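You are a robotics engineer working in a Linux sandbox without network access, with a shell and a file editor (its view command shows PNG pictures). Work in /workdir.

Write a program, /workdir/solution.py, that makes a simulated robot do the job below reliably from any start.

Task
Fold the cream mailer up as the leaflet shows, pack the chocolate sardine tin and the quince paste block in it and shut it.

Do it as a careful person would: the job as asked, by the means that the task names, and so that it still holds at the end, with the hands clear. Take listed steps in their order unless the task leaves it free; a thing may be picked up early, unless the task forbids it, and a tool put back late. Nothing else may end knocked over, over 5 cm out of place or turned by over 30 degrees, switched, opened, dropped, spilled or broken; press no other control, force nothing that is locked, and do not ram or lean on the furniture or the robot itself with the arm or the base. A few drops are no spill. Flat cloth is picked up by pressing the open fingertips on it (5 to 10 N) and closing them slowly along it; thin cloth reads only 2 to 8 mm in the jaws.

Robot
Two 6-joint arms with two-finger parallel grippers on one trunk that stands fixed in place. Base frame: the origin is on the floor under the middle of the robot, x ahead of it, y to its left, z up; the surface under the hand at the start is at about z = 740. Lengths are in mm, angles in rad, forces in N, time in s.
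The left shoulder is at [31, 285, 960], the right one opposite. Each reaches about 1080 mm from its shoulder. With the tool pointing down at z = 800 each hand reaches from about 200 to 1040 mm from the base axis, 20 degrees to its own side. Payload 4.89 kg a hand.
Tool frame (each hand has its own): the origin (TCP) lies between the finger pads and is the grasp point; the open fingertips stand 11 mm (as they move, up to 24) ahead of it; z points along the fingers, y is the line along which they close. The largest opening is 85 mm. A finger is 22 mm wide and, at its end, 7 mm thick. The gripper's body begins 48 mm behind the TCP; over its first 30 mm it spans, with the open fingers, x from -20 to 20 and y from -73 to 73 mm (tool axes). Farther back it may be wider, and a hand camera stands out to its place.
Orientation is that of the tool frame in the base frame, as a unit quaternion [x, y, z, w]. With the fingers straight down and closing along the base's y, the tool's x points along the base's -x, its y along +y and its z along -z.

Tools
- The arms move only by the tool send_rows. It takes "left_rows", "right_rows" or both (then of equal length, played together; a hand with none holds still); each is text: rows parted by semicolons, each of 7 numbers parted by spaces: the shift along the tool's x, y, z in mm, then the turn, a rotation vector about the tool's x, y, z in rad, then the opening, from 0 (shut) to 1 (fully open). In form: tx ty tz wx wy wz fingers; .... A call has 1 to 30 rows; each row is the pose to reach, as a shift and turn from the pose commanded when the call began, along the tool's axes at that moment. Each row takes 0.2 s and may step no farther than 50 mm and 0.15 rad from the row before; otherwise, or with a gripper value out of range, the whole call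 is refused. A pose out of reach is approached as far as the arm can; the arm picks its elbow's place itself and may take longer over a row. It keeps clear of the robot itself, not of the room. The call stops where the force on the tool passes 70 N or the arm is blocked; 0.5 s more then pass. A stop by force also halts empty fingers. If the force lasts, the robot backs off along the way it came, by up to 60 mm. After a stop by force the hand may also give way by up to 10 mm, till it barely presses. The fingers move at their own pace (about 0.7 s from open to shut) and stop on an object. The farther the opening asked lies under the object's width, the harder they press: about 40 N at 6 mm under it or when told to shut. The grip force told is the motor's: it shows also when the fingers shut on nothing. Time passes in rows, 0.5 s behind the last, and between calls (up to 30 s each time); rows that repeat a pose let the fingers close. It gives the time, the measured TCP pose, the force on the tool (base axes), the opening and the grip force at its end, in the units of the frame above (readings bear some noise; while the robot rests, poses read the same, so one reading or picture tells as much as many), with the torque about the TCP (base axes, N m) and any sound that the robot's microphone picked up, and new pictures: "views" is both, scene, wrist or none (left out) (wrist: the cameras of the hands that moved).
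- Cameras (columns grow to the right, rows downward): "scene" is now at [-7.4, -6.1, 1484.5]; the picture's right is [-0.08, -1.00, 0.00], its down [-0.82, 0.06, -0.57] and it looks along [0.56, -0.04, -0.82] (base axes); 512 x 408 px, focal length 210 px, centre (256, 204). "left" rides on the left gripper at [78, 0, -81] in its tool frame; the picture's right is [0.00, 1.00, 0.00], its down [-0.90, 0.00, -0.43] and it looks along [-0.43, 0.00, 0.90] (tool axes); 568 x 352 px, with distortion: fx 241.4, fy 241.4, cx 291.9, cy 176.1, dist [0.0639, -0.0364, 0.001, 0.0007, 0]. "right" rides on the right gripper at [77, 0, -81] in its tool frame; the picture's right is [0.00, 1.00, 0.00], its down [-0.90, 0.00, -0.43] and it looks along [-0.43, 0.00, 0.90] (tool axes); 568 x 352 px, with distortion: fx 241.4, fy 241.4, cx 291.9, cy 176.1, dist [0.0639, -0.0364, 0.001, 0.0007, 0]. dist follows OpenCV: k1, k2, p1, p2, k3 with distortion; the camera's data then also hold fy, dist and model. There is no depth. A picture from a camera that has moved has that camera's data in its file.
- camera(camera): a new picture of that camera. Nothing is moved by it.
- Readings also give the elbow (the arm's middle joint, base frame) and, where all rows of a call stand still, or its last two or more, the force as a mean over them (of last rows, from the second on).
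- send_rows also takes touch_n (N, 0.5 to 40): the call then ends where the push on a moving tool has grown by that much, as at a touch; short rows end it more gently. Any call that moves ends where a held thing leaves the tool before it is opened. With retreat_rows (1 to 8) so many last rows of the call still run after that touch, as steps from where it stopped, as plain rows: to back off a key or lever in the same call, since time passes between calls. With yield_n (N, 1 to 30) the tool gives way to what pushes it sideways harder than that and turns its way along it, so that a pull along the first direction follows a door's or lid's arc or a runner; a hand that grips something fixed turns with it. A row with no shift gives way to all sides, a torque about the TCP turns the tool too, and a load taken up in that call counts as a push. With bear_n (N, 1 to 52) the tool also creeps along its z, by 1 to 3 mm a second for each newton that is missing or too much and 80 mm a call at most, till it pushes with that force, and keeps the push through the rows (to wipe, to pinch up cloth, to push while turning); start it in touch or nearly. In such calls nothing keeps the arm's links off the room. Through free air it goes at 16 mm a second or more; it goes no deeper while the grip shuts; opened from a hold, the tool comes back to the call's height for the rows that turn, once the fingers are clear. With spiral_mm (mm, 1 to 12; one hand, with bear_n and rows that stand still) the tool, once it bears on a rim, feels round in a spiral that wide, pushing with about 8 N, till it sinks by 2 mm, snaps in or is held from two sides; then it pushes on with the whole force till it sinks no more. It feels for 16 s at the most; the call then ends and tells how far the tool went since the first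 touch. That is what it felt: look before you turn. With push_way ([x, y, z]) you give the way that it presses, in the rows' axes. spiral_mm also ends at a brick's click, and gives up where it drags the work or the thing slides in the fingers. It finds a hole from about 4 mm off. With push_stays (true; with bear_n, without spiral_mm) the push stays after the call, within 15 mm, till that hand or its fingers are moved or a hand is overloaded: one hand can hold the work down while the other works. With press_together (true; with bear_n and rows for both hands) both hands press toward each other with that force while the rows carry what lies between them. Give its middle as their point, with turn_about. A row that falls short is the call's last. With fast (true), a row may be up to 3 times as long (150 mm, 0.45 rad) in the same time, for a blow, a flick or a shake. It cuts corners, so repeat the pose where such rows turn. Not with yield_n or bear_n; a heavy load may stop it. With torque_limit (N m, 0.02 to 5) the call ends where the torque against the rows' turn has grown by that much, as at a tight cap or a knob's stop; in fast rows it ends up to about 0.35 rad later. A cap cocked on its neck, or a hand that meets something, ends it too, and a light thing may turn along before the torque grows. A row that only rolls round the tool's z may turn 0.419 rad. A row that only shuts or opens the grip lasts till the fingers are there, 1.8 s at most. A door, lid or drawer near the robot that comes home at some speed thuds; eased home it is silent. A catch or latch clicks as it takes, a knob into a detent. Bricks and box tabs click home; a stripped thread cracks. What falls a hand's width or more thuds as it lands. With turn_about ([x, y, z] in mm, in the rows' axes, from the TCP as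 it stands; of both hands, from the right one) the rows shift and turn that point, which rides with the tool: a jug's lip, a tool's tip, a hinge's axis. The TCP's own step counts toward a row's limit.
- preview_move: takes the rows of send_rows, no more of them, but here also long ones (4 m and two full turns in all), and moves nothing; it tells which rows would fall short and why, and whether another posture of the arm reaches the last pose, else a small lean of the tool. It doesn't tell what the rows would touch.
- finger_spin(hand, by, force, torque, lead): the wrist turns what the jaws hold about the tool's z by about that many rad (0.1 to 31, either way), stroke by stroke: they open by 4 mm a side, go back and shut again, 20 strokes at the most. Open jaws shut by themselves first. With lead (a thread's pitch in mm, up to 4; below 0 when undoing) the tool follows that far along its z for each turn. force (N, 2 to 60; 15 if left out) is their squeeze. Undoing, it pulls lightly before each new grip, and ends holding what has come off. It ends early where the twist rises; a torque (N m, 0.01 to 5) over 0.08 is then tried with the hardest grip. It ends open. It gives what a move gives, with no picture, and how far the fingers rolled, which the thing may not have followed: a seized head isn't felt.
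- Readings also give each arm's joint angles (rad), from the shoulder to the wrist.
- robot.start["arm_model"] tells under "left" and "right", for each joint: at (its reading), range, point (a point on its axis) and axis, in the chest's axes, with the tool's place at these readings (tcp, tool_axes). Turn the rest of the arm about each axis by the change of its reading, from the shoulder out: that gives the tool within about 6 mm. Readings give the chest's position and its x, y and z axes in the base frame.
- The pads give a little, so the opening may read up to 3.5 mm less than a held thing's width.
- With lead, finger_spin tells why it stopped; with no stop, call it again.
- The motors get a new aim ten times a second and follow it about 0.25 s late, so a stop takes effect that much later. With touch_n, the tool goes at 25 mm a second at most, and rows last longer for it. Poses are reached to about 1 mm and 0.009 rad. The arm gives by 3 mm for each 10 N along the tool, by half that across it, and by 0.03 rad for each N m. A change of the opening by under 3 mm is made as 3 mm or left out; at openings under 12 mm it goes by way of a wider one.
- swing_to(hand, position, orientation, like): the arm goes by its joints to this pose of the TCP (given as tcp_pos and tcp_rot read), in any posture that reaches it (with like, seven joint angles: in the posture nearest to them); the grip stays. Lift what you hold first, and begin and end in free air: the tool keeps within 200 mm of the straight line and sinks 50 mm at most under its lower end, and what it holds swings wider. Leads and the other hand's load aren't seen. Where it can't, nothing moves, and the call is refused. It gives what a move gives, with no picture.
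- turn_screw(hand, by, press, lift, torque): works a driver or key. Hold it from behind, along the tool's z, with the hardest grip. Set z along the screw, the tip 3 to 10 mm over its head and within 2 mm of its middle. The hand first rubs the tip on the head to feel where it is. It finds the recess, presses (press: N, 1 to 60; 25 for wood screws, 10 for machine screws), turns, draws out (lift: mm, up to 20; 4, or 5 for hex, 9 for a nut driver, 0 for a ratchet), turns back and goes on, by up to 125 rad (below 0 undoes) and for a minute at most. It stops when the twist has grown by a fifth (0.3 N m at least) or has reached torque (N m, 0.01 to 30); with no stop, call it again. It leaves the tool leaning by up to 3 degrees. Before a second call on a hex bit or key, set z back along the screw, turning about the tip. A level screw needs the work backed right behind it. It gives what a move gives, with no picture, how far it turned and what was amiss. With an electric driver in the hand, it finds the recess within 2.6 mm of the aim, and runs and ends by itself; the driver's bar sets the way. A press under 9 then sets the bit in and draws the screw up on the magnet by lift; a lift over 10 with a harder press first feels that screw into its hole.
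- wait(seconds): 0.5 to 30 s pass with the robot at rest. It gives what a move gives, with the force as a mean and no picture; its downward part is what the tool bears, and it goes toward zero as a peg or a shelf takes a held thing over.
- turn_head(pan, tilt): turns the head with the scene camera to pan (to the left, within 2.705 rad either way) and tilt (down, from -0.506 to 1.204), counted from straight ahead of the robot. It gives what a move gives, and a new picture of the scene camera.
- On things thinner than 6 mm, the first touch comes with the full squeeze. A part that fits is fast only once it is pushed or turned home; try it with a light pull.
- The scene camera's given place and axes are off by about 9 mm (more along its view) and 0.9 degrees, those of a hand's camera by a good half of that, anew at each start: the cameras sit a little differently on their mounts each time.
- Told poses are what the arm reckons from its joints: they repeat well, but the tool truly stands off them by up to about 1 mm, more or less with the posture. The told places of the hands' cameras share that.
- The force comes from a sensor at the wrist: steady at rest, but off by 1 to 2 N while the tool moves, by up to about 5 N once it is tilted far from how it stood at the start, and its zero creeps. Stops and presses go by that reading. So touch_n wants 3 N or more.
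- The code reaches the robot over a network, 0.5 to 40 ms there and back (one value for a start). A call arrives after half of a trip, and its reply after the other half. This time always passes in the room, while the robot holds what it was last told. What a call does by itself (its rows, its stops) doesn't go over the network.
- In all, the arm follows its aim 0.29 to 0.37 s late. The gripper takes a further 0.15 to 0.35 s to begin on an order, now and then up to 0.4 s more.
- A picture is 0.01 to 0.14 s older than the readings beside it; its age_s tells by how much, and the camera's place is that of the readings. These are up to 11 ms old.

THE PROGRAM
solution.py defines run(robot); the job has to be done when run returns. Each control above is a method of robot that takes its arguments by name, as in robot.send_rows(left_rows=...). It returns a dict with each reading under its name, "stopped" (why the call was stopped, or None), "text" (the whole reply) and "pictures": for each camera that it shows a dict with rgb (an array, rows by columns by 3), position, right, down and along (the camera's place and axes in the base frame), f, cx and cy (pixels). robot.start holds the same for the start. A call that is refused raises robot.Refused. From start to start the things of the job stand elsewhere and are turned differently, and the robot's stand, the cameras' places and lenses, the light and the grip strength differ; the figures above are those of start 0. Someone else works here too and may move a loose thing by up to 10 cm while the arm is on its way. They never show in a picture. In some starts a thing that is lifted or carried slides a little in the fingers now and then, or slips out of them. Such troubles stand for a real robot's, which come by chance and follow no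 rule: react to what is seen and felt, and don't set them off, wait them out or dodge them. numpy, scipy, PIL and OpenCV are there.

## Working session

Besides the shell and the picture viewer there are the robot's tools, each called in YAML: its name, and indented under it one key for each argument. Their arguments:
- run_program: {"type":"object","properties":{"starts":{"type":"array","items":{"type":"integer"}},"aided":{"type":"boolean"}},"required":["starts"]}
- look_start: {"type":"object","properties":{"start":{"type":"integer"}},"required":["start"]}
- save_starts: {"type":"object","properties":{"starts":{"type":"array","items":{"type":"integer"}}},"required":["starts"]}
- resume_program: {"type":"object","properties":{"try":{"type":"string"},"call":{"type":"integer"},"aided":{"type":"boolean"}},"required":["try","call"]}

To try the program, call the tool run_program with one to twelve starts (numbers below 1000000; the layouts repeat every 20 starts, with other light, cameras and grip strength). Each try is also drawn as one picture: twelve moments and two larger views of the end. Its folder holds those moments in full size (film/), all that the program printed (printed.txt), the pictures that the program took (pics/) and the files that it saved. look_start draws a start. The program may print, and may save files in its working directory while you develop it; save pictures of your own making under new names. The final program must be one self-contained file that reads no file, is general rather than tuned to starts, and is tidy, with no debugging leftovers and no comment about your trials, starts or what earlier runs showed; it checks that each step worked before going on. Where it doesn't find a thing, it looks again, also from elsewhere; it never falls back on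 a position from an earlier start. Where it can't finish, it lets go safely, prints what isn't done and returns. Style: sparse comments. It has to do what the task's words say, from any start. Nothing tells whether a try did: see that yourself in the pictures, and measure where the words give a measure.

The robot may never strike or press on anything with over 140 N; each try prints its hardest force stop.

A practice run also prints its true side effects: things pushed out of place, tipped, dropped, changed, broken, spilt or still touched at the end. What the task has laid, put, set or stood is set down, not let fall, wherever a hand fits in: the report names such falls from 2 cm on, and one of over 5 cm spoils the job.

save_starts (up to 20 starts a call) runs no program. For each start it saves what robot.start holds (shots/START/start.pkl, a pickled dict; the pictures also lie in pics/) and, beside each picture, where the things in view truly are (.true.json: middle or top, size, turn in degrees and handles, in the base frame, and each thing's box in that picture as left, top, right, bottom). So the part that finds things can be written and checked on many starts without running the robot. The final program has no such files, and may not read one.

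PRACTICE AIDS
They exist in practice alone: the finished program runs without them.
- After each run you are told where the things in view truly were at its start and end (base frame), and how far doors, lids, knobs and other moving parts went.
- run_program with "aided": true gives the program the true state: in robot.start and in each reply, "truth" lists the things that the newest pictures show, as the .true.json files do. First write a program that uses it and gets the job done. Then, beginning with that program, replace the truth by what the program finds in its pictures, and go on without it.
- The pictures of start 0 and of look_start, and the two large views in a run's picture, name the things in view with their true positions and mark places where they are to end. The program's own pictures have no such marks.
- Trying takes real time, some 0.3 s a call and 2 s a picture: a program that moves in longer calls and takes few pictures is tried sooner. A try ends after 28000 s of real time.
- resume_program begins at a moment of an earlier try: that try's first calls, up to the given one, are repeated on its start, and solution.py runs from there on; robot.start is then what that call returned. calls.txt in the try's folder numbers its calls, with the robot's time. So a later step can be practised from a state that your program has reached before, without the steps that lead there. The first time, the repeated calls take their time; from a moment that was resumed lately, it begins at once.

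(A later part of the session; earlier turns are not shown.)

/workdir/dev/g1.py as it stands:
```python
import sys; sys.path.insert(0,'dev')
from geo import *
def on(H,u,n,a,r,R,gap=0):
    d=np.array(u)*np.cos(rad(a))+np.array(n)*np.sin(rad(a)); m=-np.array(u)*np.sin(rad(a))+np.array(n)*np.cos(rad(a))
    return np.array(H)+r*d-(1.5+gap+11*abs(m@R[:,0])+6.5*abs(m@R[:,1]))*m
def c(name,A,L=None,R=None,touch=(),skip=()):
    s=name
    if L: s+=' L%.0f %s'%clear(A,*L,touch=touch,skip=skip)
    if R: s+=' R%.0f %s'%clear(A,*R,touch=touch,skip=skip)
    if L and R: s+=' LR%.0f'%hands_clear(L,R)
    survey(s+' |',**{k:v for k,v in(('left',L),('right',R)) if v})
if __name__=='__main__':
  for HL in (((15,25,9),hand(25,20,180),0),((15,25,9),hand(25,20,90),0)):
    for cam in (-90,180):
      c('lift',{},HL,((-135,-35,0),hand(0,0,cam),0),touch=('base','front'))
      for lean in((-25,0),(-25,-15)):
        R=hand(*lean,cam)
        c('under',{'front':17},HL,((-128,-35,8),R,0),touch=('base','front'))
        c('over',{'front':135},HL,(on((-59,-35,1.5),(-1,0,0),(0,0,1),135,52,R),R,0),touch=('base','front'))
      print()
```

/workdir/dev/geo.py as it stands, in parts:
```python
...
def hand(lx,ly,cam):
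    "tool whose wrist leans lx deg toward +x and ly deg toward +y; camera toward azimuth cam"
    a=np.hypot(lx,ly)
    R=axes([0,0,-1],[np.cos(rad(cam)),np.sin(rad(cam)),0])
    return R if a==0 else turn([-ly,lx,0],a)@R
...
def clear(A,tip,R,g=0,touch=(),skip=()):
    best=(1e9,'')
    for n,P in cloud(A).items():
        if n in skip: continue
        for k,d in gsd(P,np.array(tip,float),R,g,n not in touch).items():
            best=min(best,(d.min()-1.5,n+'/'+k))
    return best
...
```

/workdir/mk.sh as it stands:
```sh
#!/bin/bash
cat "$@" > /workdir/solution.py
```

```bash
cd /workdir && cat > dev/g2.py <<'E'
from g1 import *
HL=((15,25,9),hand(25,20,180),0)
for cam in (-90,180,0):
  for lean in((0,0),(-10,0),(-8,-15)):
        R=hand(*lean,cam)
        c('under %d %s'%(cam,lean),{'front':17},HL,((-128,-35,8),R,0),touch=('base','front'))
print('back')
for HR in (((-15,-10,9),hand(-10,-20,180),0),((-10,-20,9),hand(-12,-10,180),0)):
  c('lift',{'front':91},((239,99,0),hand(0,0,90),0),HR,touch=('base','wingL','lid'))
  c('lift',{'front':91},((243,95,0),hand(0,0,0),0),HR,touch=('base','wingL','lid'))
  for lid in (-40,-50,-60):
    R=hand(40,10,0)
    c('over %d'%lid,{'front':91,'back':135,'lid':lid},(on((59,20,1.5),(1,0,0),(0,0,1),135,50,R),R,0),HR,touch=('base','back'))
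    print('    lid-holder',clear({'front':91,'back':135,'lid':lid},*HR,touch=('base',),skip=('front','back','base')))
E
python3 dev/g2.py
```

```text
under -90 (0, 0) L27 base/link R23 front/link LR87 | Rplat=37(grip@4,n0)
under -90 (-10, 0) L27 base/link R24 front/link LR101 | Rplat=20(grip@4,n0)
under -90 (-8, -15) L27 base/link R17 front/link LR112 | Rplat=20(grip@4,n1)
under 180 (0, 0) L27 base/link R23 front/link LR80 | 
under 180 (-10, 0) L27 base/link R24 front/link LR95 | Rplat=39(cam@4,n0)
under 180 (-8, -15) L27 base/link R18 front/link LR117 | Rplat=38(cam@4,n0)
under 0 (0, 0) L27 base/link R23 front/link LR64 | Rjoint=-202(q5@13,n11)
under 0 (-10, 0) L27 base/link R24 front/link LR69 | Rjoint=-215(q5@13,n11)
under 0 (-8, -15) L27 base/link R18 front/link LR99 | Rjoint=-198(q5@13,n11)
back
lift L10 tuck/pad R4 front/body LR190 | 
lift L6 tuck/pad R4 front/body LR197 | Ljoint=-25(q5@4,n13)
over -40 L7 lid/pad R-12 lid/box LR33 | Ljoint=-21(q5@4,n13)
    lid-holder (np.float64(-12.305493451028696), 'lid/box')
over -50 L7 lid/pad R-6 lid/box LR33 | Ljoint=-21(q5@4,n13)
    lid-holder (np.float64(-6.34838250992), 'lid/box')
over -60 L7 lid/pad R4 front/body LR33 | Ljoint=-21(q5@4,n13)
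    lid-holder (np.float64(3.850230368802637), 'lid/box')
lift L10 tuck/pad R11 front/body LR189 | 
lift L6 tuck/pad R11 front/body LR191 | Ljoint=-25(q5@4,n13)
over -40 L7 lid/pad R-12 lid/box LR30 | Ljoint=-21(q5@4,n13)
    lid-holder (np.float64(-12.149267351154698), 'lid/box')
over -50 L7 lid/pad R-5 lid/box LR30 | Ljoint=-21(q5@4,n13)
    lid-holder (np.float64(-5.473380793743964), 'lid/box')
over -60 L7 lid/pad R5 lid/box LR30 | Ljoint=-21(q5@4,n13)
    lid-holder (np.float64(5.387519683981562), 'lid/box')
```

```bash
cd /workdir && cat > dev/g3.py <<'E'
from g1 import *
HR=((-10,-20,9),hand(-12,-10,180),0)
for lean in(45,52):
    R=hand(lean,10,90)
    c('over',{'front':91,'back':135,'lid':-56},(on((59,20,1.5),(1,0,0),(0,0,1),135,50,R),R,0),HR,touch=('base','back'))
PR=((-59,-45,33),hand(0,-25,-90),0.03)
for lid in(-25,-8):
  print('back ear, lid',lid)
  for a in(0,30,60,90,120,150):
    res=[]
    for lx in(-30,-15,0):
      for ly in(15,30,45):
        for cam in(90,135,180):
          for z in(20,35):
            R=hand(lx,ly,cam); A={'front':90,'back':90,'lid':lid,'beL':a}
            tip=on((59,90,z),(0,1,0),(-1,0,0),a,40,R); v=clear(A,tip,R,0,touch=('beL',),skip=('base','outR','inR','topR','wingR','beR','feR'))
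            res.append((v[0],v[1],lx,ly,cam,z))
    res.sort(reverse=True); print(a,' '.join('%.0f:%s(%d,%d,%d,z%d)'%r for r in res[:5]))
E
python3 dev/g3.py
```

```text
over L9 lid/pad R0 lid/box LR32 | 
over L11 lid/pad R0 lid/box LR33 | 
back ear, lid -25
0 15:beL/link(0,45,135,z35) 15:beL/link(0,45,90,z35) 14:beL/link(-30,30,90,z35) 13:beL/link(-15,45,90,z35) 13:beL/link(-30,45,90,z35)
30 22:beL/link(0,45,90,z35) 22:beL/link(0,45,135,z35) 18:beL/link(-15,45,135,z35) 17:beL/link(-15,45,90,z35) 17:beL/link(-15,45,180,z35)
60 24:wingL/link(0,45,180,z35) 24:beL/link(-15,45,180,z35) 23:outL/pad(0,45,135,z35) 23:outL/pad(-15,45,135,z35) 23:outL/pad(-15,45,90,z35)
90 25:outL/pad(-15,45,180,z35) 23:beL/link(-30,30,180,z35) 23:outL/pad(-30,45,180,z35) 23:outL/pad(-15,45,135,z35) 21:wingL/box(0,45,135,z35)
120 23:beL/link(-15,45,135,z35) 23:beL/link(-15,45,180,z35) 23:feL/body(-30,30,180,z35) 21:feL/body(-30,45,180,z35) 20:beL/link(-30,15,180,z35)
150 19:back/pad(-30,15,180,z35) 18:back/pad(-30,30,180,z35) 16:feL/body(-30,30,180,z20) 14:beL/link(-30,15,180,z20) 14:beL/link(-15,45,180,z35)
back ear, lid -8
0 15:beL/link(0,45,90,z35) 14:beL/link(-30,30,90,z35) 13:beL/link(-15,45,90,z35) 13:beL/link(-30,45,90,z35) 13:wingL/link(0,45,135,z35)
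30 22:beL/link(0,45,90,z35) 22:beL/link(0,45,135,z35) 18:beL/link(-15,45,135,z35) 17:beL/link(-15,45,90,z35) 17:beL/link(-15,45,180,z35)
60 24:beL/link(-15,45,180,z35) 23:outL/pad(-15,45,135,z35) 23:outL/pad(-15,45,90,z35) 23:beL/link(-30,45,180,z35) 23:wingL/body(0,45,90,z35)
90 25:outL/pad(-15,45,180,z35) 23:beL/link(-30,30,180,z35) 23:outL/pad(-30,45,180,z35) 23:outL/pad(-15,45,135,z35) 21:beL/link(-15,30,135,z35)
120 23:beL/link(-15,45,135,z35) 23:feL/body(-30,30,180,z35) 21:feL/body(-30,45,180,z35) 20:wingL/box(-15,45,180,z35) 20:beL/link(-30,15,180,z35)
150 19:back/pad(-30,15,180,z35) 18:back/pad(-30,30,180,z35) 16:feL/body(-30,30,180,z20) 14:beL/link(-30,15,180,z20) 14:beL/link(-15,45,135,z20)
```

```bash
cd /workdir
cat > dev/lib.py <<'E'
import time
import numpy as np
from scipy.spatial.transform import Rotation as Rot

HANDS = ('left', 'right')
rad = np.radians
X, Y, Z = np.eye(3)


class Failed(Exception):
    pass


def unit(v):
    v = np.asarray(v, float)
    return v / np.linalg.norm(v)


def turn(axis, deg):
    return Rot.from_rotvec(unit(axis) * rad(deg)).as_matrix()


def hand(lx, ly, cam=180):
    down = turn(Z, cam) @ np.diag([1., -1, -1])
    lean = np.hypot(lx, ly)
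    return turn([-ly, lx, 0], lean) @ down if lean else down


def tip_ahead(g):
    return 11 + 0.92 * (np.sqrt(57.15 ** 2 - (42.5 * g - 4.9) ** 2) - 43)


def fmt(v, k=1):
    return '[' + ' '.join('%.*f' % (k, x) for x in v) + ']'


PIVOT = {'front wall': (-59, 0), 'back wall': (59, 0), 'left outer wall': (0, 93), 'right outer wall': (0, -93)}


class Rig:
    def __init__(self, robot):
        self.robot = robot
        self.r = robot.start
        self.aim = {}
        self.n = 0
        self.log = open('log.txt', 'w')
        self.T = {}
        self.t0 = time.time()
        for h in HANDS:
            self.sync(h, self.r[h + '_opening'] / 85.2)
        self.note(self.r)

    def note(self, r):
        self.r = r if 'left_tcp_pos' in r else self.r
        self.fresh = set()
        for t in r.get('truth') or []:
            self.T[t['name']] = t
            self.fresh.add(t['name'])

    def sync(self, h, g=None):
        g = self.aim[h][2] if g is None else min(g, 1)
        self.aim[h] = (np.array(self.r[h + '_tcp_pos']), Rot.from_quat(self.r[h + '_tcp_rot']).as_matrix(), g)

    def truth_pose(self):
        m = self.T['cream mailer']
        a, p = [(0, 0)], [m['centre'][:2]]
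        for n, q in PIVOT.items():
            if 'cream mailer ' + n in self.fresh:
                a.append(q); p.append(self.T['cream mailer ' + n]['pivot'][:2])
        a, p = np.array(a, float) @ [1, 1j], np.array(p) @ [1, 1j]
        w = ((p - p.mean()) * np.conj(a - a.mean())).sum() + 8000 * np.exp(1j * rad(m['yaw'] + 90))
        o = p.mean() - w / abs(w) * a.mean()
        return np.array([o.real, o.imag, 740]), np.degrees(np.angle(w))

    def frame(self):
        self.o, yaw = self.truth_pose()
        self.M = turn(Z, yaw)

    def angle(self, name):
        return self.T['cream mailer ' + name]['now']

    def at(self, tip, R, g=0):
        R = self.M @ R
        return self.o + self.M @ np.asarray(tip, float) - R[:, 2] * tip_ahead(g), R, g

    def tip(self, h):
        R = Rot.from_quat(self.r[h + '_tcp_rot']).as_matrix()
        p = np.array(self.r[h + '_tcp_pos']) + R[:, 2] * tip_ahead(self.aim[h][2])
        return self.M.T @ (p - self.o)

    def force(self, h):
        return self.M.T @ np.array(self.r.get(h + '_mean force', self.r[h + '_contact_force']))

    def move(self, step=45, spin=0.14, rest=0, **kw):
        paths = {h: kw.pop(h) for h in HANDS if h in kw}
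        paths = {h: [w] if isinstance(w, tuple) else list(w) for h, w in paths.items()}
        rows = {h: [] for h in paths}
        last = {h: self.aim[h] for h in paths}
        for i in range(max(map(len, paths.values()))):
            goal = {h: w[min(i, len(w) - 1)] for h, w in paths.items()}
            w = {h: Rot.from_matrix(last[h][1].T @ goal[h][1]).as_rotvec() for h in paths}
            n = max(int(max(np.linalg.norm(goal[h][0] - last[h][0]) / step, np.linalg.norm(w[h]) / spin) - 1e-6) + 1 for h in paths)
            for h in paths:
                (p0, R0, g0), (p1, R1, g1) = last[h], goal[h]
                for k in np.arange(1, n + 1) / n:
                    rows[h].append((p0 + (p1 - p0) * k, R0 @ Rot.from_rotvec(w[h] * k).as_matrix(), g0 + (g1 - g0) * k))
            last = goal
        for h in paths:
            rows[h] += [rows[h][-1]] * rest
        views = kw.pop('views', None)
        while any(rows.values()):
            n = min(30, len(next(iter(rows.values()))))
            for h in paths:
                n = min([n] + [i for i, q in enumerate(rows[h][:n]) if Rot.from_matrix(self.aim[h][1].T @ q[1]).magnitude() > 2.6])
            args = dict(kw)
            for h in paths:
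                p0, R0, _ = self.aim[h]
                args[h + '_rows'] = ';'.join(' '.join('%.4f' % v for v in np.r_[R0.T @ (p - p0), Rot.from_matrix(R0.T @ R).as_rotvec(), g]) for p, R, g in rows[h][:n])
                self.aim[h] = rows[h][n - 1]
                rows[h] = rows[h][n:]
            if views and not any(rows.values()):
                args['views'] = views
            r = self.robot.send_rows(**args)
            self.record(r)
            short = 'out of reach' in r['text']
            if r['stopped'] or short or 'bear_n' in kw:
                for h in HANDS if r['stopped'] else paths:
                    self.sync(h)
            if short:
                raise Failed('out of reach')
            if r['stopped']:
                return r['stopped']

    def record(self, r):
        self.n += 1
        self.note(r)
        self.log.write('--- call %d\n%s\n' % (self.n, r['text']))
        self.log.flush()
        for l in r['text'].split('\n'):
            if ('sound' in l or 'reach' in l or 'stop' in l or 'heard' in l or 'click' in l):
                print('  #%d %s' % (self.n, l[:200]))

    def wait(self, s):
        while s > 0:
            self.record(self.robot.wait(seconds=min(s, 30)))
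            s -= 30

    def cam(self, name):
        r = self.robot.camera(camera=name)
        self.record(r)
        return r['pictures'][name]

    def show(self, tag='', hands=HANDS):
        short = lambda n: ''.join(w[0] for w in n.split()[2:]) if 'lid wing' not in n else n.split()[2][0] + 'wing'
        a = ' '.join('%s=%.0f' % (short(n), self.T[n]['now']) for n in sorted(self.fresh) if 'now' in self.T[n] and abs(self.T[n]['now']) > 0.6)
        o, yaw = self.truth_pose()
        d = self.M.T @ (o - self.o)
        dy = yaw - np.degrees(np.arctan2(self.M[1, 0], self.M[0, 0]))
        print('#%d %.0fs %s ' % (self.n, self.r['time'], tag) + ' '.join('%s%s F%s' % (h[0].upper(), fmt(self.tip(h)), fmt(self.force(h))) for h in hands) + ' M%s t%.0f ' % (fmt([d[0], d[1], dy]), self.T['cream mailer']['tilt']) + a)


class Crease:
    def __init__(self, point, flat, up):
        self.point, self.flat, self.up = (np.array(v, float) for v in (point, flat, up))

    def along(self, a):
        return self.flat * np.cos(rad(a)) + self.up * np.sin(rad(a))

    def behind(self, a, r, R, gap=0):
        m = self.along(a + 90)
        return self.point + r * self.along(a) - (1.5 + gap + 11 * abs(m @ R[:, 0]) + 6.5 * abs(m @ R[:, 1])) * m
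E
cat > dev/s1.py <<'E'


def find_edge(b, h, edge, out, R):
    p = np.array([*edge, 0.]) + out * 12
    b.move(**{h: b.at(p + 6 * Z, R)}, rest=1)
    zero = b.force(h)
    b.move(**{h: b.at(p - 2 * Z, R)}, step=3, rest=2); b.show('table', [h])
    floor = b.tip(h)[2]
    p[2] = floor + 0.5
    b.move(**{h: [b.at(p + out * 0 + Z, R), b.at(p - out * 3 + Z, R), b.at(p - out * 3, R)]}, rest=2)
    p -= out * 3
    for _ in range(10):
        p[2] += np.clip(floor + 0.3 - b.tip(h)[2], -0.4, 0.4)
        p -= out * 1.2
        b.move(**{h: b.at(p, R)}, rest=1)
        if (b.force(h) - zero) @ out > 3:
            break
    b.show('edge', [h])
    return p, (b.force(h) - zero) @ out


def front_wall(b, P):
    RH = hand(25, 20)
    R = hand(0, 0, P['cam'])
    b.move(left=b.at([15, 25, 80], RH), right=b.at([-140, -35, 80], R), rest=2)
    b.move(left=b.at([15, 25, 15], RH), right=b.at([-140, -35, 15], R), rest=1, views='both')
    b.frame()
    b.move(left=b.at([15, 25, -1], RH), step=4, rest=2); b.show('hold')
    for k in range(3):
        p, f = find_edge(b, 'right', (-128 - (4.5 if P['cam'] == 180 else 0), -35), -X, R)
        p[0] += (P['N'] - f) / 5
        arc = [p + 69 * np.array([1 - np.cos(rad(a)), 0, np.sin(rad(a))]) + a / 45 * P['in'] * np.array([np.cos(rad(a)), 0, -np.sin(rad(a))]) for a in np.arange(0, 56, P['da'])]
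        b.move(right=[b.at(q, R) for q in arc]); b.show('up', ['right'])
        b.move(right=[b.at(arc[-1] + [-8, 0, 8], R), b.at([-145, -35, 60], R), b.at([-145, -35, 20], R)]); b.show('off', ['right'])
        if b.angle('front wall') > 15:
            break
    else:
        raise Failed('lift')
    b.frame()
    c = Crease([-59, -35, 1.5], -X, Z)
    path = []
    for a in range(12, 131, 7):
        R = hand(-8 - 17 * np.clip((a - 30) / 60, 0, 1), -10 * np.clip((a - 12) / 60, 0, 1), P['cam'])
        half = 4.5 if P['cam'] == 180 else 0
        low = np.array([-59 - 69 * np.cos(rad(a)) - 5 - half, -35, 69 * np.sin(rad(a)) - 10])
        k = np.clip((a - 40) / 30, 0, 1)
        path.append(b.at(low * (1 - k) + k * c.behind(a, 53, R), R))
    b.move(right=[b.at([-145, -35, 5], hand(-8, 0, P['cam']))] + path[:4]); b.show('under', ['right'])
    b.move(right=path[4:], rest=2); b.show('over')
    for t in P['hold']:
        b.wait(t); b.show('held', ['right'])
        b.move(right=path[::-1][:11]); b.show('rest', ['right'])
        b.move(right=path[-11:])
    b.move(right=path[::-1][:11])


def run(robot):
    b = Rig(robot); b.frame()
    P = {444: dict(cam=270, N=10, da=11, hold=(30, 30)), 367: dict(cam=180, N=10, da=11, hold=(10,)), 451: dict(cam=270, N=14, da=11, hold=()), 551: dict(cam=180, N=14, da=7, hold=())}[int(b.T['cream mailer']['centre'][0])]
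    P['in'] = 1
    try:
        front_wall(b, P)
    except Failed as e:
        print('failed', e)
    print('real', time.time() - b.t0)
E
./mk.sh dev/lib.py dev/s1.py
```

```text
(no output)
```

run_program:
  starts: [1,4,12,11]
  aided: true

```text
start 1: the program ran to its end; ended at 47 s after 36 calls; force stops 0; side effects: parcel is still touched; picture: runs/017_start1/film.png
truly, at the start (base frame, mm): cream mailer middle [444.0, 214.0, 741.0], turned -87.0 degrees; chocolate sardine tin middle [583.0, -130.0, 758.0], turned -12.0 degrees; cream mailer inside top [448.0, 214.0, 743.0], turned -87.0 degrees; quince paste block middle [571.0, -223.0, 758.0], turned -5.0 degrees; cream mailer left lid wing middle [623.0, 332.0, 741.0], turned to 0.0 degrees (shut 90.0, open 0.0); order board middle [577.0, -177.0, 744.0], turned -8.0 degrees; cream mailer left back ear middle [530.0, 335.0, 741.0], turned to 0.0 degrees (shut 90.0, open 0.0); cream mailer lid middle [629.0, 224.0, 741.0], turned to -0.0 degrees (shut 90.0, open 0.0); cream mailer tuck flap middle [717.0, 229.0, 741.0], turned to -0.0 degrees (shut 90.0, open 0.0); cream mailer back wall middle [538.0, 219.0, 741.0], turned to -0.0 degrees (shut 90.0, open 0.0); cream mailer left outer wall middle [437.0, 342.0, 741.0], turned to -0.0 degrees (shut 90.0, open 0.0); leaflet middle [863.0, 169.0, 873.0], turned -89.0 degrees; cream mailer left wall top middle [435.0, 379.0, 741.0], turned to 0.0 degrees (shut 90.0, open 0.0); cream mailer right inner wall middle [455.0, 11.0, 741.0], turned to 0.0 degrees (shut 90.0, open 0.0); cream mailer right lid wing middle [635.0, 117.0, 741.0], turned to 0.0 degrees (shut 90.0, open 0.0); cream mailer left inner wall middle [433.0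, 417.0, 741.0], turned to 0.0 degrees (shut 90.0, open 0.0)
truly, at the end (base frame, mm): cream mailer middle [447.0, 214.0, 741.0], turned -86.0 degrees; cream mailer inside top [451.0, 214.0, 743.0], turned -86.0 degrees; cream mailer front wall middle [354.0, 207.0, 742.0], turned to 1.2 degrees (shut 90.0, open 0.0); cream mailer back wall middle [541.0, 221.0, 742.0], turned to 0.0 degrees (shut 90.0, open 0.0); cream mailer left outer wall middle [438.0, 342.0, 742.0], turned to 0.0 degrees (shut 90.0, open 0.0); cream mailer right front ear middle [364.0, 91.0, 742.0], turned to -0.0 degrees (shut 90.0, open 0.0); cream mailer left back ear middle [531.0, 337.0, 742.0], turned to 0.0 degrees (shut 90.0, open 0.0); cream mailer left wall top middle [435.0, 379.0, 742.0], turned to -0.0 degrees (shut 90.0, open 0.0); cream mailer left front ear middle [347.0, 323.0, 742.0], turned to 0.0 degrees (shut 90.0, open 0.0); cream mailer right outer wall middle [457.0, 86.0, 742.0], turned to 0.0 degrees (shut 90.0, open 0.0); cream mailer lid middle [632.0, 228.0, 742.0], turned to -0.0 degrees (shut 90.0, open 0.0); cream mailer right back ear middle [548.0, 105.0, 742.0], turned to 0.0 degrees (shut 90.0, open 0.0); cream mailer left inner wall middle [432.0, 416.0, 742.0], turned to -0.0 degrees (shut 90.0, open 0.0); cream mailer right wall top middle [460.0, 48.0, 742.0], turned to -0.0 degrees (shut 90.0, open 0.0); cream mailer right lid wing middle [640.0, 120.0, 742.0], turned to 0.0 degrees (shut 90.0, open 0.0); cream mailer right inner wall middle [462.0, 11.0, 742.0], turned to -0.0 degrees (shut 90.0, open 0.0)
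truly, parts that move: cream mailer left lid wing turns from 90 (shut) to 0 (open) degrees: 0 at the start, 0 to 0 on the way, 0 at the end; cream mailer left back ear turns from 90 (shut) to 0 (open) degrees: 0 at the start, 0 to 0 on the way, 0 at the end; cream mailer lid turns from 90 (shut) to 0 (open) degrees: -0 at the start, -0 to -0 on the way, -0 at the end; cream mailer tuck flap turns from 90 (shut) to 0 (open) degrees: -0 at the start, -0 to -0 on the way, -0 at the end; cream mailer back wall turns from 90 (shut) to 0 (open) degrees: -0 at the start, -0 to -0 on the way, 0 at the end; cream mailer left outer wall turns from 90 (shut) to 0 (open) degrees: -0 at the start, -0 to -0 on the way, 0 at the end; cream mailer left wall top turns from 90 (shut) to 0 (open) degrees: 0 at the start, 0 to 0 on the way, -0 at the end; cream mailer right inner wall turns from 90 (shut) to 0 (open) degrees: 0 at the start, 0 to 0 on the way, -0 at the end
#3 7s hold L[15.2 25.5 7.3] F[-7.2 0.1 28.6] R[-141.0 -34.9 15.5] F[-0.5 0.0 0.1] M[0.0 0.0 0.0] t0 
#5 9s table R[-140.7 -35.4 0.2] F[-0.5 -1.2 5.2] M[0.0 0.0 0.0] t0 
#11 16s edge R[-133.4 -35.4 0.3] F[-5.7 -0.2 -0.1] M[0.0 0.2 -0.1] t0 
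#12 18s up R[-100.4 -35.3 56.3] F[-1.0 -0.3 -0.8] M[1.4 0.1 0.5] t0 
#13 19s off R[-145.6 -35.7 20.5] F[-0.6 -0.5 0.2] M[1.4 0.1 0.5] t0 
#15 22s table R[-140.5 -35.2 0.1] F[-0.9 -1.1 5.6] M[1.4 0.1 0.5] t0 
#22 29s edge R[-132.0 -35.7 0.3] F[-5.0 -0.2 0.0] M[1.4 0.1 0.5] t0 
#23 31s up R[-98.8 -35.6 56.0] F[-1.0 -0.7 -0.5] M[2.4 0.1 0.9] t0 
#24 32s off R[-145.5 -35.5 20.2] F[-1.0 -0.1 0.2] M[2.4 0.1 0.9] t0 
#26 35s table R[-140.6 -35.1 0.3] F[-2.5 -1.7 5.5] M[2.4 0.1 0.9] t0 
#34 44s edge R[-131.0 -35.1 0.5] F[-5.0 2.0 -0.1] M[2.4 0.1 0.9] t0 
#35 45s up R[-97.8 -35.2 56.1] F[-0.9 0.2 -0.5] M[3.4 0.0 0.9] t0 fw=1
#36 47s off R[-145.5 -35.9 19.9] F[-0.0 -0.1 0.3] M[3.4 0.0 0.9] t0 fw=1
failed lift
real 85.0485429763794

start 4: the program ran to its end; ended at 41 s after 27 calls; force stops 0; side effects: parcel is still touched; picture: runs/017_start4/film.png
truly, at the start (base frame, mm): cream mailer middle [367.0, 135.0, 741.0], turned -96.0 degrees; chocolate sardine tin middle [404.0, -269.0, 758.0], turned -128.0 degrees; cream mailer inside top [371.0, 135.0, 743.0], turned -96.0 degrees; quince paste block middle [326.0, -217.0, 758.0], turned -121.0 degrees; cream mailer left lid wing middle [562.0, 224.0, 741.0], turned to 0.0 degrees (shut 90.0, open 0.0); cream mailer left back ear middle [470.0, 242.0, 741.0], turned to 0.0 degrees (shut 90.0, open 0.0); cream mailer lid middle [551.0, 117.0, 741.0], turned to -0.0 degrees (shut 90.0, open 0.0); cream mailer back wall middle [460.0, 126.0, 741.0], turned to -0.0 degrees (shut 90.0, open 0.0); cream mailer left outer wall middle [379.0, 262.0, 741.0], turned to -0.0 degrees (shut 90.0, open 0.0); cream mailer tuck flap middle [639.0, 109.0, 741.0], turned to -0.0 degrees (shut 90.0, open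 0.0); cream mailer left wall top middle [383.0, 300.0, 741.0], turned to 0.0 degrees (shut 90.0, open 0.0); cream mailer left inner wall middle [386.0, 337.0, 741.0], turned to 0.0 degrees (shut 90.0, open 0.0); cream mailer right lid wing middle [541.0, 10.0, 741.0], turned to 0.0 degrees (shut 90.0, open 0.0); cream mailer right back ear middle [447.0, 10.0, 741.0], turned to 0.0 degrees (shut 90.0, open 0.0); leaflet middle [802.0, 117.0, 873.0], turned -90.0 degrees; cream mailer left front ear middle [286.0, 260.0, 741.0], turned to -0.0 degrees (shut 90.0, open 0.0)
truly, at the end (base frame, mm): cream mailer middle [369.0, 135.0, 741.0], turned -95.0 degrees; chocolate sardine tin middle [404.0, -269.0, 758.0], turned -128.0 degrees; cream mailer inside top [373.0, 134.0, 743.0], turned -95.0 degrees; quince paste block middle [326.0, -217.0, 758.0], turned -121.0 degrees; cream mailer front wall middle [276.0, 142.0, 742.0], turned to 0.7 degrees (shut 90.0, open 0.0); cream mailer back wall middle [462.0, 127.0, 741.0], turned to 0.0 degrees (shut 90.0, open 0.0); cream mailer left outer wall middle [379.0, 262.0, 742.0], turned to 0.0 degrees (shut 90.0, open 0.0); cream mailer right front ear middle [267.0, 26.0, 742.0], turned to -0.0 degrees (shut 90.0, open 0.0); cream mailer left back ear middle [470.0, 243.0, 742.0], turned to 0.0 degrees (shut 90.0, open 0.0); cream mailer left wall top middle [383.0, 300.0, 742.0], turned to -0.0 degrees (shut 90.0, open 0.0); cream mailer left front ear middle [287.0, 258.0, 742.0], turned to -0.0 degrees (shut 90.0, open 0.0); cream mailer right outer wall middle [358.0, 7.0, 742.0], turned to 0.0 degrees (shut 90.0, open 0.0); cream mailer lid middle [554.0, 119.0, 741.0], turned to -0.0 degrees (shut 90.0, open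 0.0); cream mailer right back ear middle [451.0, 11.0, 742.0], turned to 0.0 degrees (shut 90.0, open 0.0); cream mailer left inner wall middle [386.0, 337.0, 742.0], turned to -0.0 degrees (shut 90.0, open 0.0); cream mailer left lid wing middle [563.0, 227.0, 742.0], turned to 0.0 degrees (shut 90.0, open 0.0)
truly, parts that move: cream mailer left lid wing turns from 90 (shut) to 0 (open) degrees: 0 at the start, 0 to 0 on the way, 0 at the end; cream mailer left back ear turns from 90 (shut) to 0 (open) degrees: 0 at the start, 0 to 0 on the way, 0 at the end; cream mailer lid turns from 90 (shut) to 0 (open) degrees: -0 at the start, -0 to -0 on the way, -0 at the end; cream mailer back wall turns from 90 (shut) to 0 (open) degrees: -0 at the start, -0 to -0 on the way, 0 at the end; cream mailer left outer wall turns from 90 (shut) to 0 (open) degrees: -0 at the start, -0 to -0 on the way, 0 at the end; cream mailer tuck flap turns from 90 (shut) to 0 (open) degrees: -0 at the start, -0 to -0 on the way, -0 at the end; cream mailer left wall top turns from 90 (shut) to 0 (open) degrees: 0 at the start, 0 to 0 on the way, -0 at the end; cream mailer left inner wall turns from 90 (shut) to 0 (open) degrees: 0 at the start, 0 to 0 on the way, -0 at the end
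#3 8s hold L[14.9 25.1 7.4] F[-4.2 0.2 27.4] R[-140.3 -34.4 15.4] F[0.5 -0.5 -0.1] M[0.0 0.0 0.0] t0 
#5 11s table R[-144.4 -34.8 -1.8] F[0.3 -0.3 0.1] M[0.0 0.0 0.0] t0 
#9 16s edge R[-139.0 -34.6 0.3] F[-3.0 -0.8 5.0] M[0.0 0.0 0.0] t0 
#10 17s up R[-106.6 -35.3 53.2] F[-0.2 -0.3 -0.4] M[0.8 0.1 0.6] t0 
#11 19s off R[-145.6 -34.8 20.9] F[-0.1 -0.2 0.1] M[0.8 0.1 0.6] t0 
#13 22s table R[-144.2 -35.0 -1.4] F[0.2 -0.2 0.1] M[0.8 0.1 0.6] t0 
#17 26s edge R[-138.2 -34.7 0.1] F[-3.2 -0.6 5.1] M[0.8 0.1 0.6] t0 
#18 28s up R[-106.8 -34.8 53.9] F[0.0 -0.1 -0.3] M[2.0 0.2 0.8] t0 
#19 30s off R[-145.0 -35.2 20.7] F[0.3 0.1 0.2] M[2.0 0.2 0.8] t0 
#21 32s table R[-144.9 -34.7 -2.1] F[0.1 -0.2 0.1] M[2.0 0.2 0.8] t0 
#25 38s edge R[-138.4 -34.5 0.1] F[-4.4 -1.3 7.5] M[2.0 0.2 0.8] t0 
#26 39s up R[-106.4 -34.8 52.9] F[0.2 -0.2 -0.4] M[2.0 0.2 0.8] t0 fw=1
#27 41s off R[-145.2 -34.8 20.9] F[-0.1 -0.0 0.0] M[2.0 0.2 0.8] t0 fw=1
failed lift
real 71.87844491004944

start 12: the program ran to its end; ended at 60 s after 39 calls; force stops 0; side effects: parcel is still touched; picture: runs/017_start12/film.png
truly, at the start (base frame, mm): cream mailer middle [451.0, 231.0, 741.0], turned -126.0 degrees; chocolate sardine tin middle [509.0, -100.0, 758.0], turned -54.0 degrees; cream mailer inside top [455.0, 229.0, 743.0], turned -126.0 degrees; quince paste block middle [437.0, -161.0, 758.0], turned -47.0 degrees; cream mailer left inner wall middle [572.0, 395.0, 741.0], turned to 0.0 degrees (shut 90.0, open 0.0); cream mailer left wall top middle [550.0, 365.0, 741.0], turned to 0.0 degrees (shut 90.0, open 0.0); cream mailer left outer wall middle [528.0, 334.0, 741.0], turned to -0.0 degrees (shut 90.0, open 0.0); cream mailer left front ear middle [447.0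, 380.0, 741.0], turned to -0.0 degrees (shut 90.0, open 0.0); order board middle [473.0, -131.0, 744.0], turned -50.0 degrees; cream mailer left back ear middle [595.0, 270.0, 741.0], turned to 0.0 degrees (shut 90.0, open 0.0); cream mailer front wall middle [377.0, 287.0, 741.0], turned to 0.0 degrees (shut 90.0, open 0.0); cream mailer right lid wing middle [537.0, 34.0, 741.0], turned to 0.0 degrees (shut 90.0, open 0.0); cream mailer back wall middle [527.0, 176.0, 741.0], turned to -0.0 degrees (shut 90.0, open 0.0); cream mailer left lid wing middle [665.0, 208.0, 741.0], turned to 0.0 degrees (shut 90.0, open 0.0); cream mailer right back ear middle [456.0, 83.0, 741.0], turned to 0.0 degrees (shut 90.0, open 0.0); cream mailer tuck flap middle [671.0, 69.0, 741.0], turned to -0.0 degrees (shut 90.0, open 0.0)
truly, at the end (base frame, mm): cream mailer middle [455.0, 229.0, 741.0], turned -125.0 degrees; chocolate sardine tin middle [509.0, -100.0, 758.0], turned -54.0 degrees; cream mailer inside top [458.0, 226.0, 743.0], turned -125.0 degrees; quince paste block middle [437.0, -161.0, 758.0], turned -47.0 degrees; cream mailer front wall middle [393.0, 272.0, 772.0], turned to 62.1 degrees (shut 90.0, open 0.0); cream mailer back wall middle [532.0, 175.0, 742.0], turned to 0.0 degrees (shut 90.0, open 0.0); cream mailer right front ear middle [327.0, 176.0, 771.0], turned to 0.0 degrees (shut 90.0, open 0.0); cream mailer left outer wall middle [528.0, 334.0, 742.0], turned to 0.0 degrees (shut 90.0, open 0.0); cream mailer left back ear middle [597.0, 271.0, 742.0], turned to 0.0 degrees (shut 90.0, open 0.0); cream mailer left front ear middle [461.0, 367.0, 771.0], turned to -0.0 degrees (shut 90.0, open 0.0); cream mailer right outer wall middle [382.0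, 124.0, 742.0], turned to 0.0 degrees (shut 90.0, open 0.0); cream mailer right back ear middle [464.0, 81.0, 742.0], turned to 0.0 degrees (shut 90.0, open 0.0); cream mailer lid middle [607.0, 123.0, 742.0], turned to -0.0 degrees (shut 90.0, open 0.0); cream mailer left inner wall middle [571.0, 395.0, 742.0], turned to -0.0 degrees (shut 90.0, open 0.0); cream mailer right wall top middle [360.0, 93.0, 742.0], turned to -0.0 degrees (shut 90.0, open 0.0); cream mailer left lid wing middle [669.0, 211.0, 742.0], turned to 0.0 degrees (shut 90.0, open 0.0)
truly, parts that move: cream mailer left inner wall turns from 90 (shut) to 0 (open) degrees: 0 at the start, 0 to 0 on the way, -0 at the end; cream mailer left wall top turns from 90 (shut) to 0 (open) degrees: 0 at the start, 0 to 0 on the way, 0 at the end; cream mailer left outer wall turns from 90 (shut) to 0 (open) degrees: -0 at the start, -0 to -0 on the way, 0 at the end; cream mailer left front ear turns from 90 (shut) to 0 (open) degrees: -0 at the start, -0 to -0 on the way, -0 at the end; cream mailer left back ear turns from 90 (shut) to 0 (open) degrees: 0 at the start, 0 to 0 on the way, 0 at the end; cream mailer front wall turns from 90 (shut) to 0 (open) degrees: 0 at the start, 0 to 121.2 on the way, 62.1 at the end; cream mailer right lid wing turns from 90 (shut) to 0 (open) degrees: 0 at the start, 0 to 0 on the way, 0 at the end; cream mailer back wall turns from 90 (shut) to 0 (open) degrees: -0 at the start, -0 to -0 on the way, 0 at the end
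#3 7s hold L[15.1 25.0 7.4] F[-4.4 -2.8 26.1] R[-140.2 -35.5 15.2] F[-0.0 -0.4 0.2] M[0.0 0.0 0.0] t0 
#5 10s table R[-139.7 -35.1 -0.0] F[-0.0 -1.5 3.1] M[0.0 0.0 0.0] t0 
#10 16s edge R[-133.5 -34.8 0.3] F[-3.7 0.3 -0.7] M[0.2 0.1 0.0] t0 
#11 18s up R[-100.2 -35.1 55.6] F[0.1 -0.3 -0.8] M[1.6 0.5 0.4] t0 
#12 20s off R[-145.1 -35.4 20.6] F[0.4 0.1 -0.5] M[1.6 0.5 0.4] t0 
#14 22s table R[-140.1 -35.2 0.1] F[-0.8 -1.4 3.3] M[1.6 0.5 0.4] t0 
#21 31s edge R[-131.7 -35.0 0.5] F[-3.8 0.2 0.3] M[1.6 0.5 0.4] t0 
#22 33s up R[-97.6 -35.4 56.0] F[0.2 -1.1 -0.3] M[3.6 0.2 1.3] t0 fw=3
#23 34s off R[-145.3 -35.3 20.4] F[-0.5 -0.4 -0.3] M[3.6 0.2 1.3] t0 fw=3
#25 37s table R[-139.5 -35.0 -0.1] F[-0.1 -1.3 3.7] M[3.6 0.2 1.3] t0 fw=3
#34 48s edge R[-129.1 -35.0 -0.1] F[-4.5 -2.0 1.0] M[3.6 0.2 1.3] t0 fw=2
#35 50s up R[-97.1 -35.3 55.1] F[-3.5 0.3 -1.0] M[4.0 0.2 1.3] t0 fw=58
#36 51s off R[-144.9 -35.6 20.9] F[0.3 -0.7 0.0] M[4.0 0.2 1.3] t0 fw=25
#37 53s under R[-121.6 -35.4 28.1] F[-2.8 -0.0 -1.2] M[0.0 0.0 0.0] t0 fw=41
#38 57s over L[14.1 25.1 7.2] F[1.9 -1.2 24.5] R[-35.1 -35.3 49.7] F[-5.1 0.4 1.1] M[0.0 0.0 0.0] t0 fw=121
real 111.97155141830444

start 11: the program ran to its end; ended at 51 s after 38 calls; force stops 0; side effects: parcel is still touched; picture: runs/017_start11/film.png
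truly, at the start (base frame, mm): cream mailer middle [551.0, 276.0, 741.0], turned -64.0 degrees; chocolate sardine tin middle [683.0, -162.0, 758.0], turned -130.0 degrees; cream mailer inside top [555.0, 278.0, 743.0], turned -64.0 degrees; quince paste block middle [607.0, -106.0, 758.0], turned -123.0 degrees; cream mailer left back ear middle [583.0, 421.0, 741.0], turned to 0.0 degrees (shut 90.0, open 0.0); order board middle [645.0, -134.0, 744.0], turned -126.0 degrees; cream mailer left lid wing middle [671.0, 454.0, 741.0], turned to 0.0 degrees (shut 90.0, open 0.0); cream mailer left wall top middle [479.0, 425.0, 741.0], turned to 0.0 degrees (shut 90.0, open 0.0); cream mailer left outer wall middle [495.0, 391.0, 741.0], turned to -0.0 degrees (shut 90.0, open 0.0); cream mailer left inner wall middle [462.0, 459.0, 741.0], turned to 0.0 degrees (shut 90.0, open 0.0); cream mailer back wall middle [635.0, 317.0, 741.0], turned to -0.0 degrees (shut 90.0, open 0.0); cream mailer lid middle [718.0, 357.0, 741.0], turned to -0.0 degrees (shut 90.0, open 0.0); cream mailer left front ear middle [417.0, 340.0, 741.0], turned to -0.0 degrees (shut 90.0, open 0.0); cream mailer tuck flap middle [797.0, 396.0, 741.0], turned to -0.0 degrees (shut 90.0, open 0.0); cream mailer right inner wall middle [640.0, 94.0, 741.0], turned to 0.0 degrees (shut 90.0, open 0.0); cream mailer front wall middle [467.0, 235.0, 741.0], turned to 0.0 degrees (shut 90.0, open 0.0)
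truly, at the end (base frame, mm): cream mailer middle [556.0, 278.0, 741.0], turned -62.0 degrees; chocolate sardine tin middle [683.0, -162.0, 758.0], turned -130.0 degrees; cream mailer inside top [560.0, 280.0, 743.0], turned -62.0 degrees; quince paste block middle [607.0, -106.0, 758.0], turned -123.0 degrees; cream mailer front wall middle [474.0, 235.0, 742.0], turned to 0.0 degrees (shut 90.0, open 0.0); cream mailer back wall middle [639.0, 322.0, 741.0], turned to 0.0 degrees (shut 90.0, open 0.0); cream mailer left outer wall middle [496.0, 391.0, 742.0], turned to 0.0 degrees (shut 90.0, open 0.0); cream mailer left back ear middle [583.0, 424.0, 742.0], turned to 0.0 degrees (shut 90.0, open 0.0); cream mailer right front ear middle [529.0, 132.0, 742.0], turned to -0.0 degrees (shut 90.0, open 0.0); cream mailer left wall top middle [479.0, 425.0, 742.0], turned to -0.0 degrees (shut 90.0, open 0.0); cream mailer left front ear middle [420.0, 338.0, 742.0], turned to -0.0 degrees (shut 90.0, open 0.0); cream mailer right outer wall middle [616.0, 165.0, 742.0], turned to 0.0 degrees (shut 90.0, open 0.0); cream mailer right back ear middle [692.0, 218.0, 742.0], turned to 0.0 degrees (shut 90.0, open 0.0); cream mailer lid middle [720.0, 365.0, 741.0], turned to -0.0 degrees (shut 90.0, open 0.0); cream mailer left inner wall middle [461.0, 458.0, 742.0], turned to -0.0 degrees (shut 90.0, open 0.0); cream mailer left lid wing middle [670.0, 460.0, 742.0], turned to 0.0 degrees (shut 90.0, open 0.0)
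truly, parts that move: cream mailer left back ear turns from 90 (shut) to 0 (open) degrees: 0 at the start, 0 to 0 on the way, 0 at the end; cream mailer left lid wing turns from 90 (shut) to 0 (open) degrees: 0 at the start, 0 to 0 on the way, 0 at the end; cream mailer left wall top turns from 90 (shut) to 0 (open) degrees: 0 at the start, 0 to 0 on the way, -0 at the end; cream mailer left outer wall turns from 90 (shut) to 0 (open) degrees: -0 at the start, -0 to -0 on the way, 0 at the end; cream mailer left inner wall turns from 90 (shut) to 0 (open) degrees: 0 at the start, 0 to 0 on the way, -0 at the end; cream mailer back wall turns from 90 (shut) to 0 (open) degrees: -0 at the start, -0 to -0 on the way, 0 at the end; cream mailer lid turns from 90 (shut) to 0 (open) degrees: -0 at the start, -0 to -0 on the way, -0 at the end; cream mailer left front ear turns from 90 (shut) to 0 (open) degrees: -0 at the start, -0 to -0 on the way, -0 at the end
#3 6s hold L[15.1 25.0 7.3] F[-7.0 2.2 23.2] R[-140.2 -34.5 15.0] F[0.3 0.0 0.9] M[0.0 0.0 0.0] t0 
#5 9s table R[-145.0 -34.8 0.2] F[-2.1 -0.2 5.4] M[0.0 0.0 0.0] t0 
#11 16s edge R[-138.1 -34.8 0.4] F[-3.9 1.4 0.7] M[0.0 0.0 0.0] t0 
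#12 18s up R[-109.6 -35.1 51.4] F[-0.7 -0.5 -0.4] M[2.2 0.0 0.7] t0 fw=1
#13 19s off R[-145.8 -34.7 19.7] F[0.6 0.3 0.8] M[2.2 0.0 0.7] t0 fw=1
#15 22s table R[-145.0 -35.1 0.3] F[-1.3 -0.7 5.2] M[2.2 0.0 0.7] t0 fw=1
#23 31s edge R[-135.8 -35.1 0.4] F[-6.4 -1.3 1.9] M[2.2 0.0 0.7] t0 
#24 33s up R[-107.8 -34.9 52.2] F[-0.2 -0.2 0.2] M[4.1 0.2 1.1] t0 
#25 34s off R[-145.5 -34.6 20.0] F[0.2 0.0 0.5] M[4.1 0.2 1.1] t0 
#27 37s table R[-144.9 -35.2 0.4] F[-1.5 -0.0 5.2] M[4.1 0.2 1.1] t0 
#36 47s edge R[-133.7 -34.6 0.5] F[-3.4 0.6 1.5] M[4.1 0.2 1.1] t0 
#37 50s up R[-105.7 -35.0 52.0] F[-0.4 -0.0 -0.2] M[5.4 0.0 1.8] t0 
#38 51s off R[-145.8 -34.9 20.1] F[0.4 0.0 0.0] M[5.4 0.0 1.8] t0 
failed lift
real 94.41145181655884
```

```bash
cd /workdir && for r in 011 012 013; do echo == $r; cut -c1-150 runs/${r}_start13/printed.txt | sed 's/R\[.*M\[/M[/' | head -45; done
```

```text
== 011
#2  L[-150.5 35.2 7.8] F[-0.3 0.1 0.9] M[0 0 1] y-90 t0 
#3 hold L[-151.0 35.1 8.1] F[-0.1 0.0 0.6] M[0 0 1] y-90 t0 
pad -124 0:-0.0(-5,6.4) 4:-0.0(-0,-0.6) 8:-0.0(0,-0.1) 12:-0.0(-0,0.1)
#10  L[-108.2 34.8 63.2] F[0.0 -0.3 -0.1] M[0 0 1] y-90 t0 
#12  L[-150.8 34.9 6.0] F[-0.3 0.6 -0.6] M[0 0 1] y-90 t0 
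== 012
#2  L[-150.5 34.7 7.9] F[-0.1 0.5 0.7] M[0 0 1] y-90 t0 
#3 hold L[-151.1 34.4 8.1] F[-0.2 0.2 0.3] M[0 0 1] y-90 t0 
x -123.5 [-1.8 0.6 5.8] 0:0.0(-12,9.4) 3:0.7(-8,0.2) 6:3.2(-9,-0.2) 9:6.0(-9,-0.6) 12:8.2(-9,-0.7)
#15  L[-151.0 34.6 29.6] F[-0.1 0.3 0.2] M[1 0 1] y-90 t0 fw=1
Traceback (most recent call last):
  File "solution.py", line 161, in run
    trial('x',turn([0,1,0],-4)@D,0,X,4.5,z0=-1)
    ~~~~~^^^^^^^^^^^^^^^^^^^^^^^^^^^^^^^^^^^^^^
  File "solution.py", line 155, in trial
    b.move(left=[at(q) for q in range(int(now),3,-2)],step=2)
    ~~~~~~^^^^^^^^^^^^^^^^^^^^^^^^^^^^^^^^^^^^^^^^^^^^^^^^^^^
  File "solution.py", line 83, in move
    rows[h] += [rows[h][-1]] * rest
                ~~~~~~~^^^^
IndexError: list index out of range
== 013
#2  L[-150.5 35.2 7.8] F[-0.3 0.1 0.9] M[0 0 1] y-90 t0 
#3 hold L[-150.9 35.1 8.0] F[-0.2 0.1 0.8] M[0 0 1] y-90 t0 
x -125.0 [-0.8 0.1 0.9] z0.5 0:-0.0(-5,1.3) 3:2.4(-5,-0.8) 6:1.0(-0,0.4) 9:1.0(-0,0.3)
#10  L[-135.4 34.4 10.6] F[-0.4 0.3 0.3] M[0 0 1] y-90 t0 fw=1
x -125.0 [0.0 -0.3 0.8] z0.7 1:0.8(-5,1.3) 4:3.1(-4,-0.6) 7:6.0(-4,-1.2) 10:8.2(-4,-1.6) 13:10.6(-5,-1.8) 17:14.2(-6,-2.2) 21:0.6(-1,0.2)
#20  L[-131.8 34.6 23.1] F[-0.6 0.2 0.2] M[2 0 1] y-90 t0 
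x -123.0 [0.0 0.4 0.6] z0.5 0:0.5(-5,1.0) 3:2.4(-8,0.2) 6:5.2(-8,-0.5) 9:7.9(-8,-0.6) 12:10.7(-6,-1.5) 16:14.0(-8,-1.3) 20:17.1(-8,-1.7) 24:21.4(-9,-0
#37  L[-144.3 34.2 20.7] F[0.1 0.0 1.1] M[2 1 1] y-90 t0 fw=15
#39  L[-150.2 34.5 5.8] F[-0.2 1.0 0.1] M[2 1 1] y-90 t0 fw=15
#40  L[-123.7 35.0 26.5] F[0.4 0.9 -0.5] M[2 1 1] y-90 t0 fw=15
#41 to 45 L[-111.1 34.8 36.2] F[-0.2 0.7 -0.5] M[2 1 1] y-90 t0 fw=15
#42   rel L[-125.9 34.7 10.8] F[-0.4 1.3 0.5] M[2 1 1] y-90 t0 fw=7
#43 to 60 L[-99.9 34.3 46.2] F[-0.4 0.6 -0.6] M[2 1 1] y-90 t0 fw=11
#44   rel L[-120.2 34.9 24.5] F[-0.1 1.0 -0.6] M[2 1 1] y-90 t0 fw=11
#45 to 75 L[-86.0 34.3 52.7] F[-0.3 0.7 -0.7] M[2 1 1] y-90 t0 fw=11
#46   rel L[-120.6 35.0 24.3] F[-0.5 0.7 -0.4] M[2 1 1] y-90 t0 fw=11
#47 to 90 L[-70.5 34.5 55.0] F[-0.5 1.5 -0.8] M[2 1 1] y-90 t0 fw=11
#48   rel L[-111.2 35.2 36.4] F[-0.4 0.9 -0.9] M[2 1 1] y-90 t0 fw=11
#49 to 105 L[-55.2 35.1 53.2] F[-0.7 1.2 -0.3] M[2 1 1] y-90 t0 fw=11
#50   rel L[-99.2 34.7 46.5] F[0.3 0.8 -0.8] M[2 1 1] y-90 t0 fw=11
#51 to 120 L[-41.6 34.8 47.9] F[-0.6 1.2 -0.3] M[2 1 1] y-90 t0 fw=11
#52   rel L[-85.9 34.6 52.6] F[0.4 0.9 -0.7] M[2 1 1] y-90 t0 fw=11
#53 to 135 L[-29.5 35.0 38.6] F[-0.4 1.0 -0.8] M[2 1 1] y-90 t0 fw=11
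#54   rel L[-70.7 34.9 54.7] F[-0.1 1.7 -0.8] M[2 1 1] y-90 t0 fw=11
#54 wait  M[2 1 1] y-90 t0 fw=11
#54 wait  M[2 1 1] y-90 t0 fw=11
#54 wait  M[2 1 1] y-90 t0 fw=11
```

```bash
cd /workdir && cat > dev/e5.py <<'E'


def run(robot):
    b = Rig(robot); b.frame()
    RH = hand(25, 20)
    R = hand(0, 0, 270)
    y = -25
    b.move(left=b.at([15, y, 80], RH), right=b.at([-140, y, 80], R), rest=2)
    b.move(left=b.at([15, y, 15], RH), right=b.at([-140, y, 15], R), rest=1, views='both')
    b.move(left=b.at([15, y, -6], RH), step=4, rest=2); b.show('hold')
    b.move(right=b.at([-139, y, -2], R), step=4, rest=2)
    floor = b.tip('right')[2]
    x = -136
    for N, da, spiral, top in ((6, 2, 0, 10), (6, 10, 0, 10), (6, 10, 1.5, 10), (12, 10, 0, 10), (12, 5, 1, 10), (8, 5, 3, 25), (8, 5, 3, 25)):
        p = np.array([x - 1, y, floor + 0.5])
        b.move(right=[b.at(p + [-2, 0, 2], R), b.at(p, R)], rest=2)
        zero = b.force('right')
        for _ in range(12):
            f = -(b.force('right') - zero)[0]
            if f > N - 1: break
            p[2] += np.clip(floor + 0.3 - b.tip('right')[2], -0.4, 0.4)
            p[0] += 1 if f < 1.5 else min(1.2, (N - f) / 4 + .2)
            b.move(right=b.at(p, R), rest=1)
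        t0 = b.tip('right'); x = t0[0] - 1; f0 = b.force('right') - zero; a0 = b.angle('front wall')
        arc = [p + 69 * np.array([1 - np.cos(rad(a)), 0, np.sin(rad(a))]) + min(a / 10, 1 + a / 100) * spiral * np.array([np.cos(rad(a)), 0, -np.sin(rad(a))]) for a in np.arange(da, top + .1, da)]
        b.move(right=[b.at(q, R) for q in arc])
        t1 = b.tip('right') - t0; a1 = b.angle('front wall')
        s = 'N%d da%d sp%.1f: start %s F%s a%.1f -> d%s F%s a%.1f slip %.1f' % (N, da, spiral, fmt(t0), fmt(f0), a0, fmt(t1), fmt(b.force('right') - zero), a1, t1[2] - 69 * (np.sin(rad(a1)) - np.sin(rad(a0))))
        b.move(right=b.at(arc[-1], R), rest=1)
        print(s, 'then a%.1f F%s' % (b.angle('front wall'), fmt(b.force('right') - zero)), 'LF', fmt(b.force('left')))
        b.move(right=[b.at(arc[-1] + [-8, 0, 0], R), b.at([x - 8, y, 10], R)])
        if b.angle('front wall') > 5: break
    b.show()
E
./mk.sh dev/lib.py dev/e5.py
```

```text
(no output)
```

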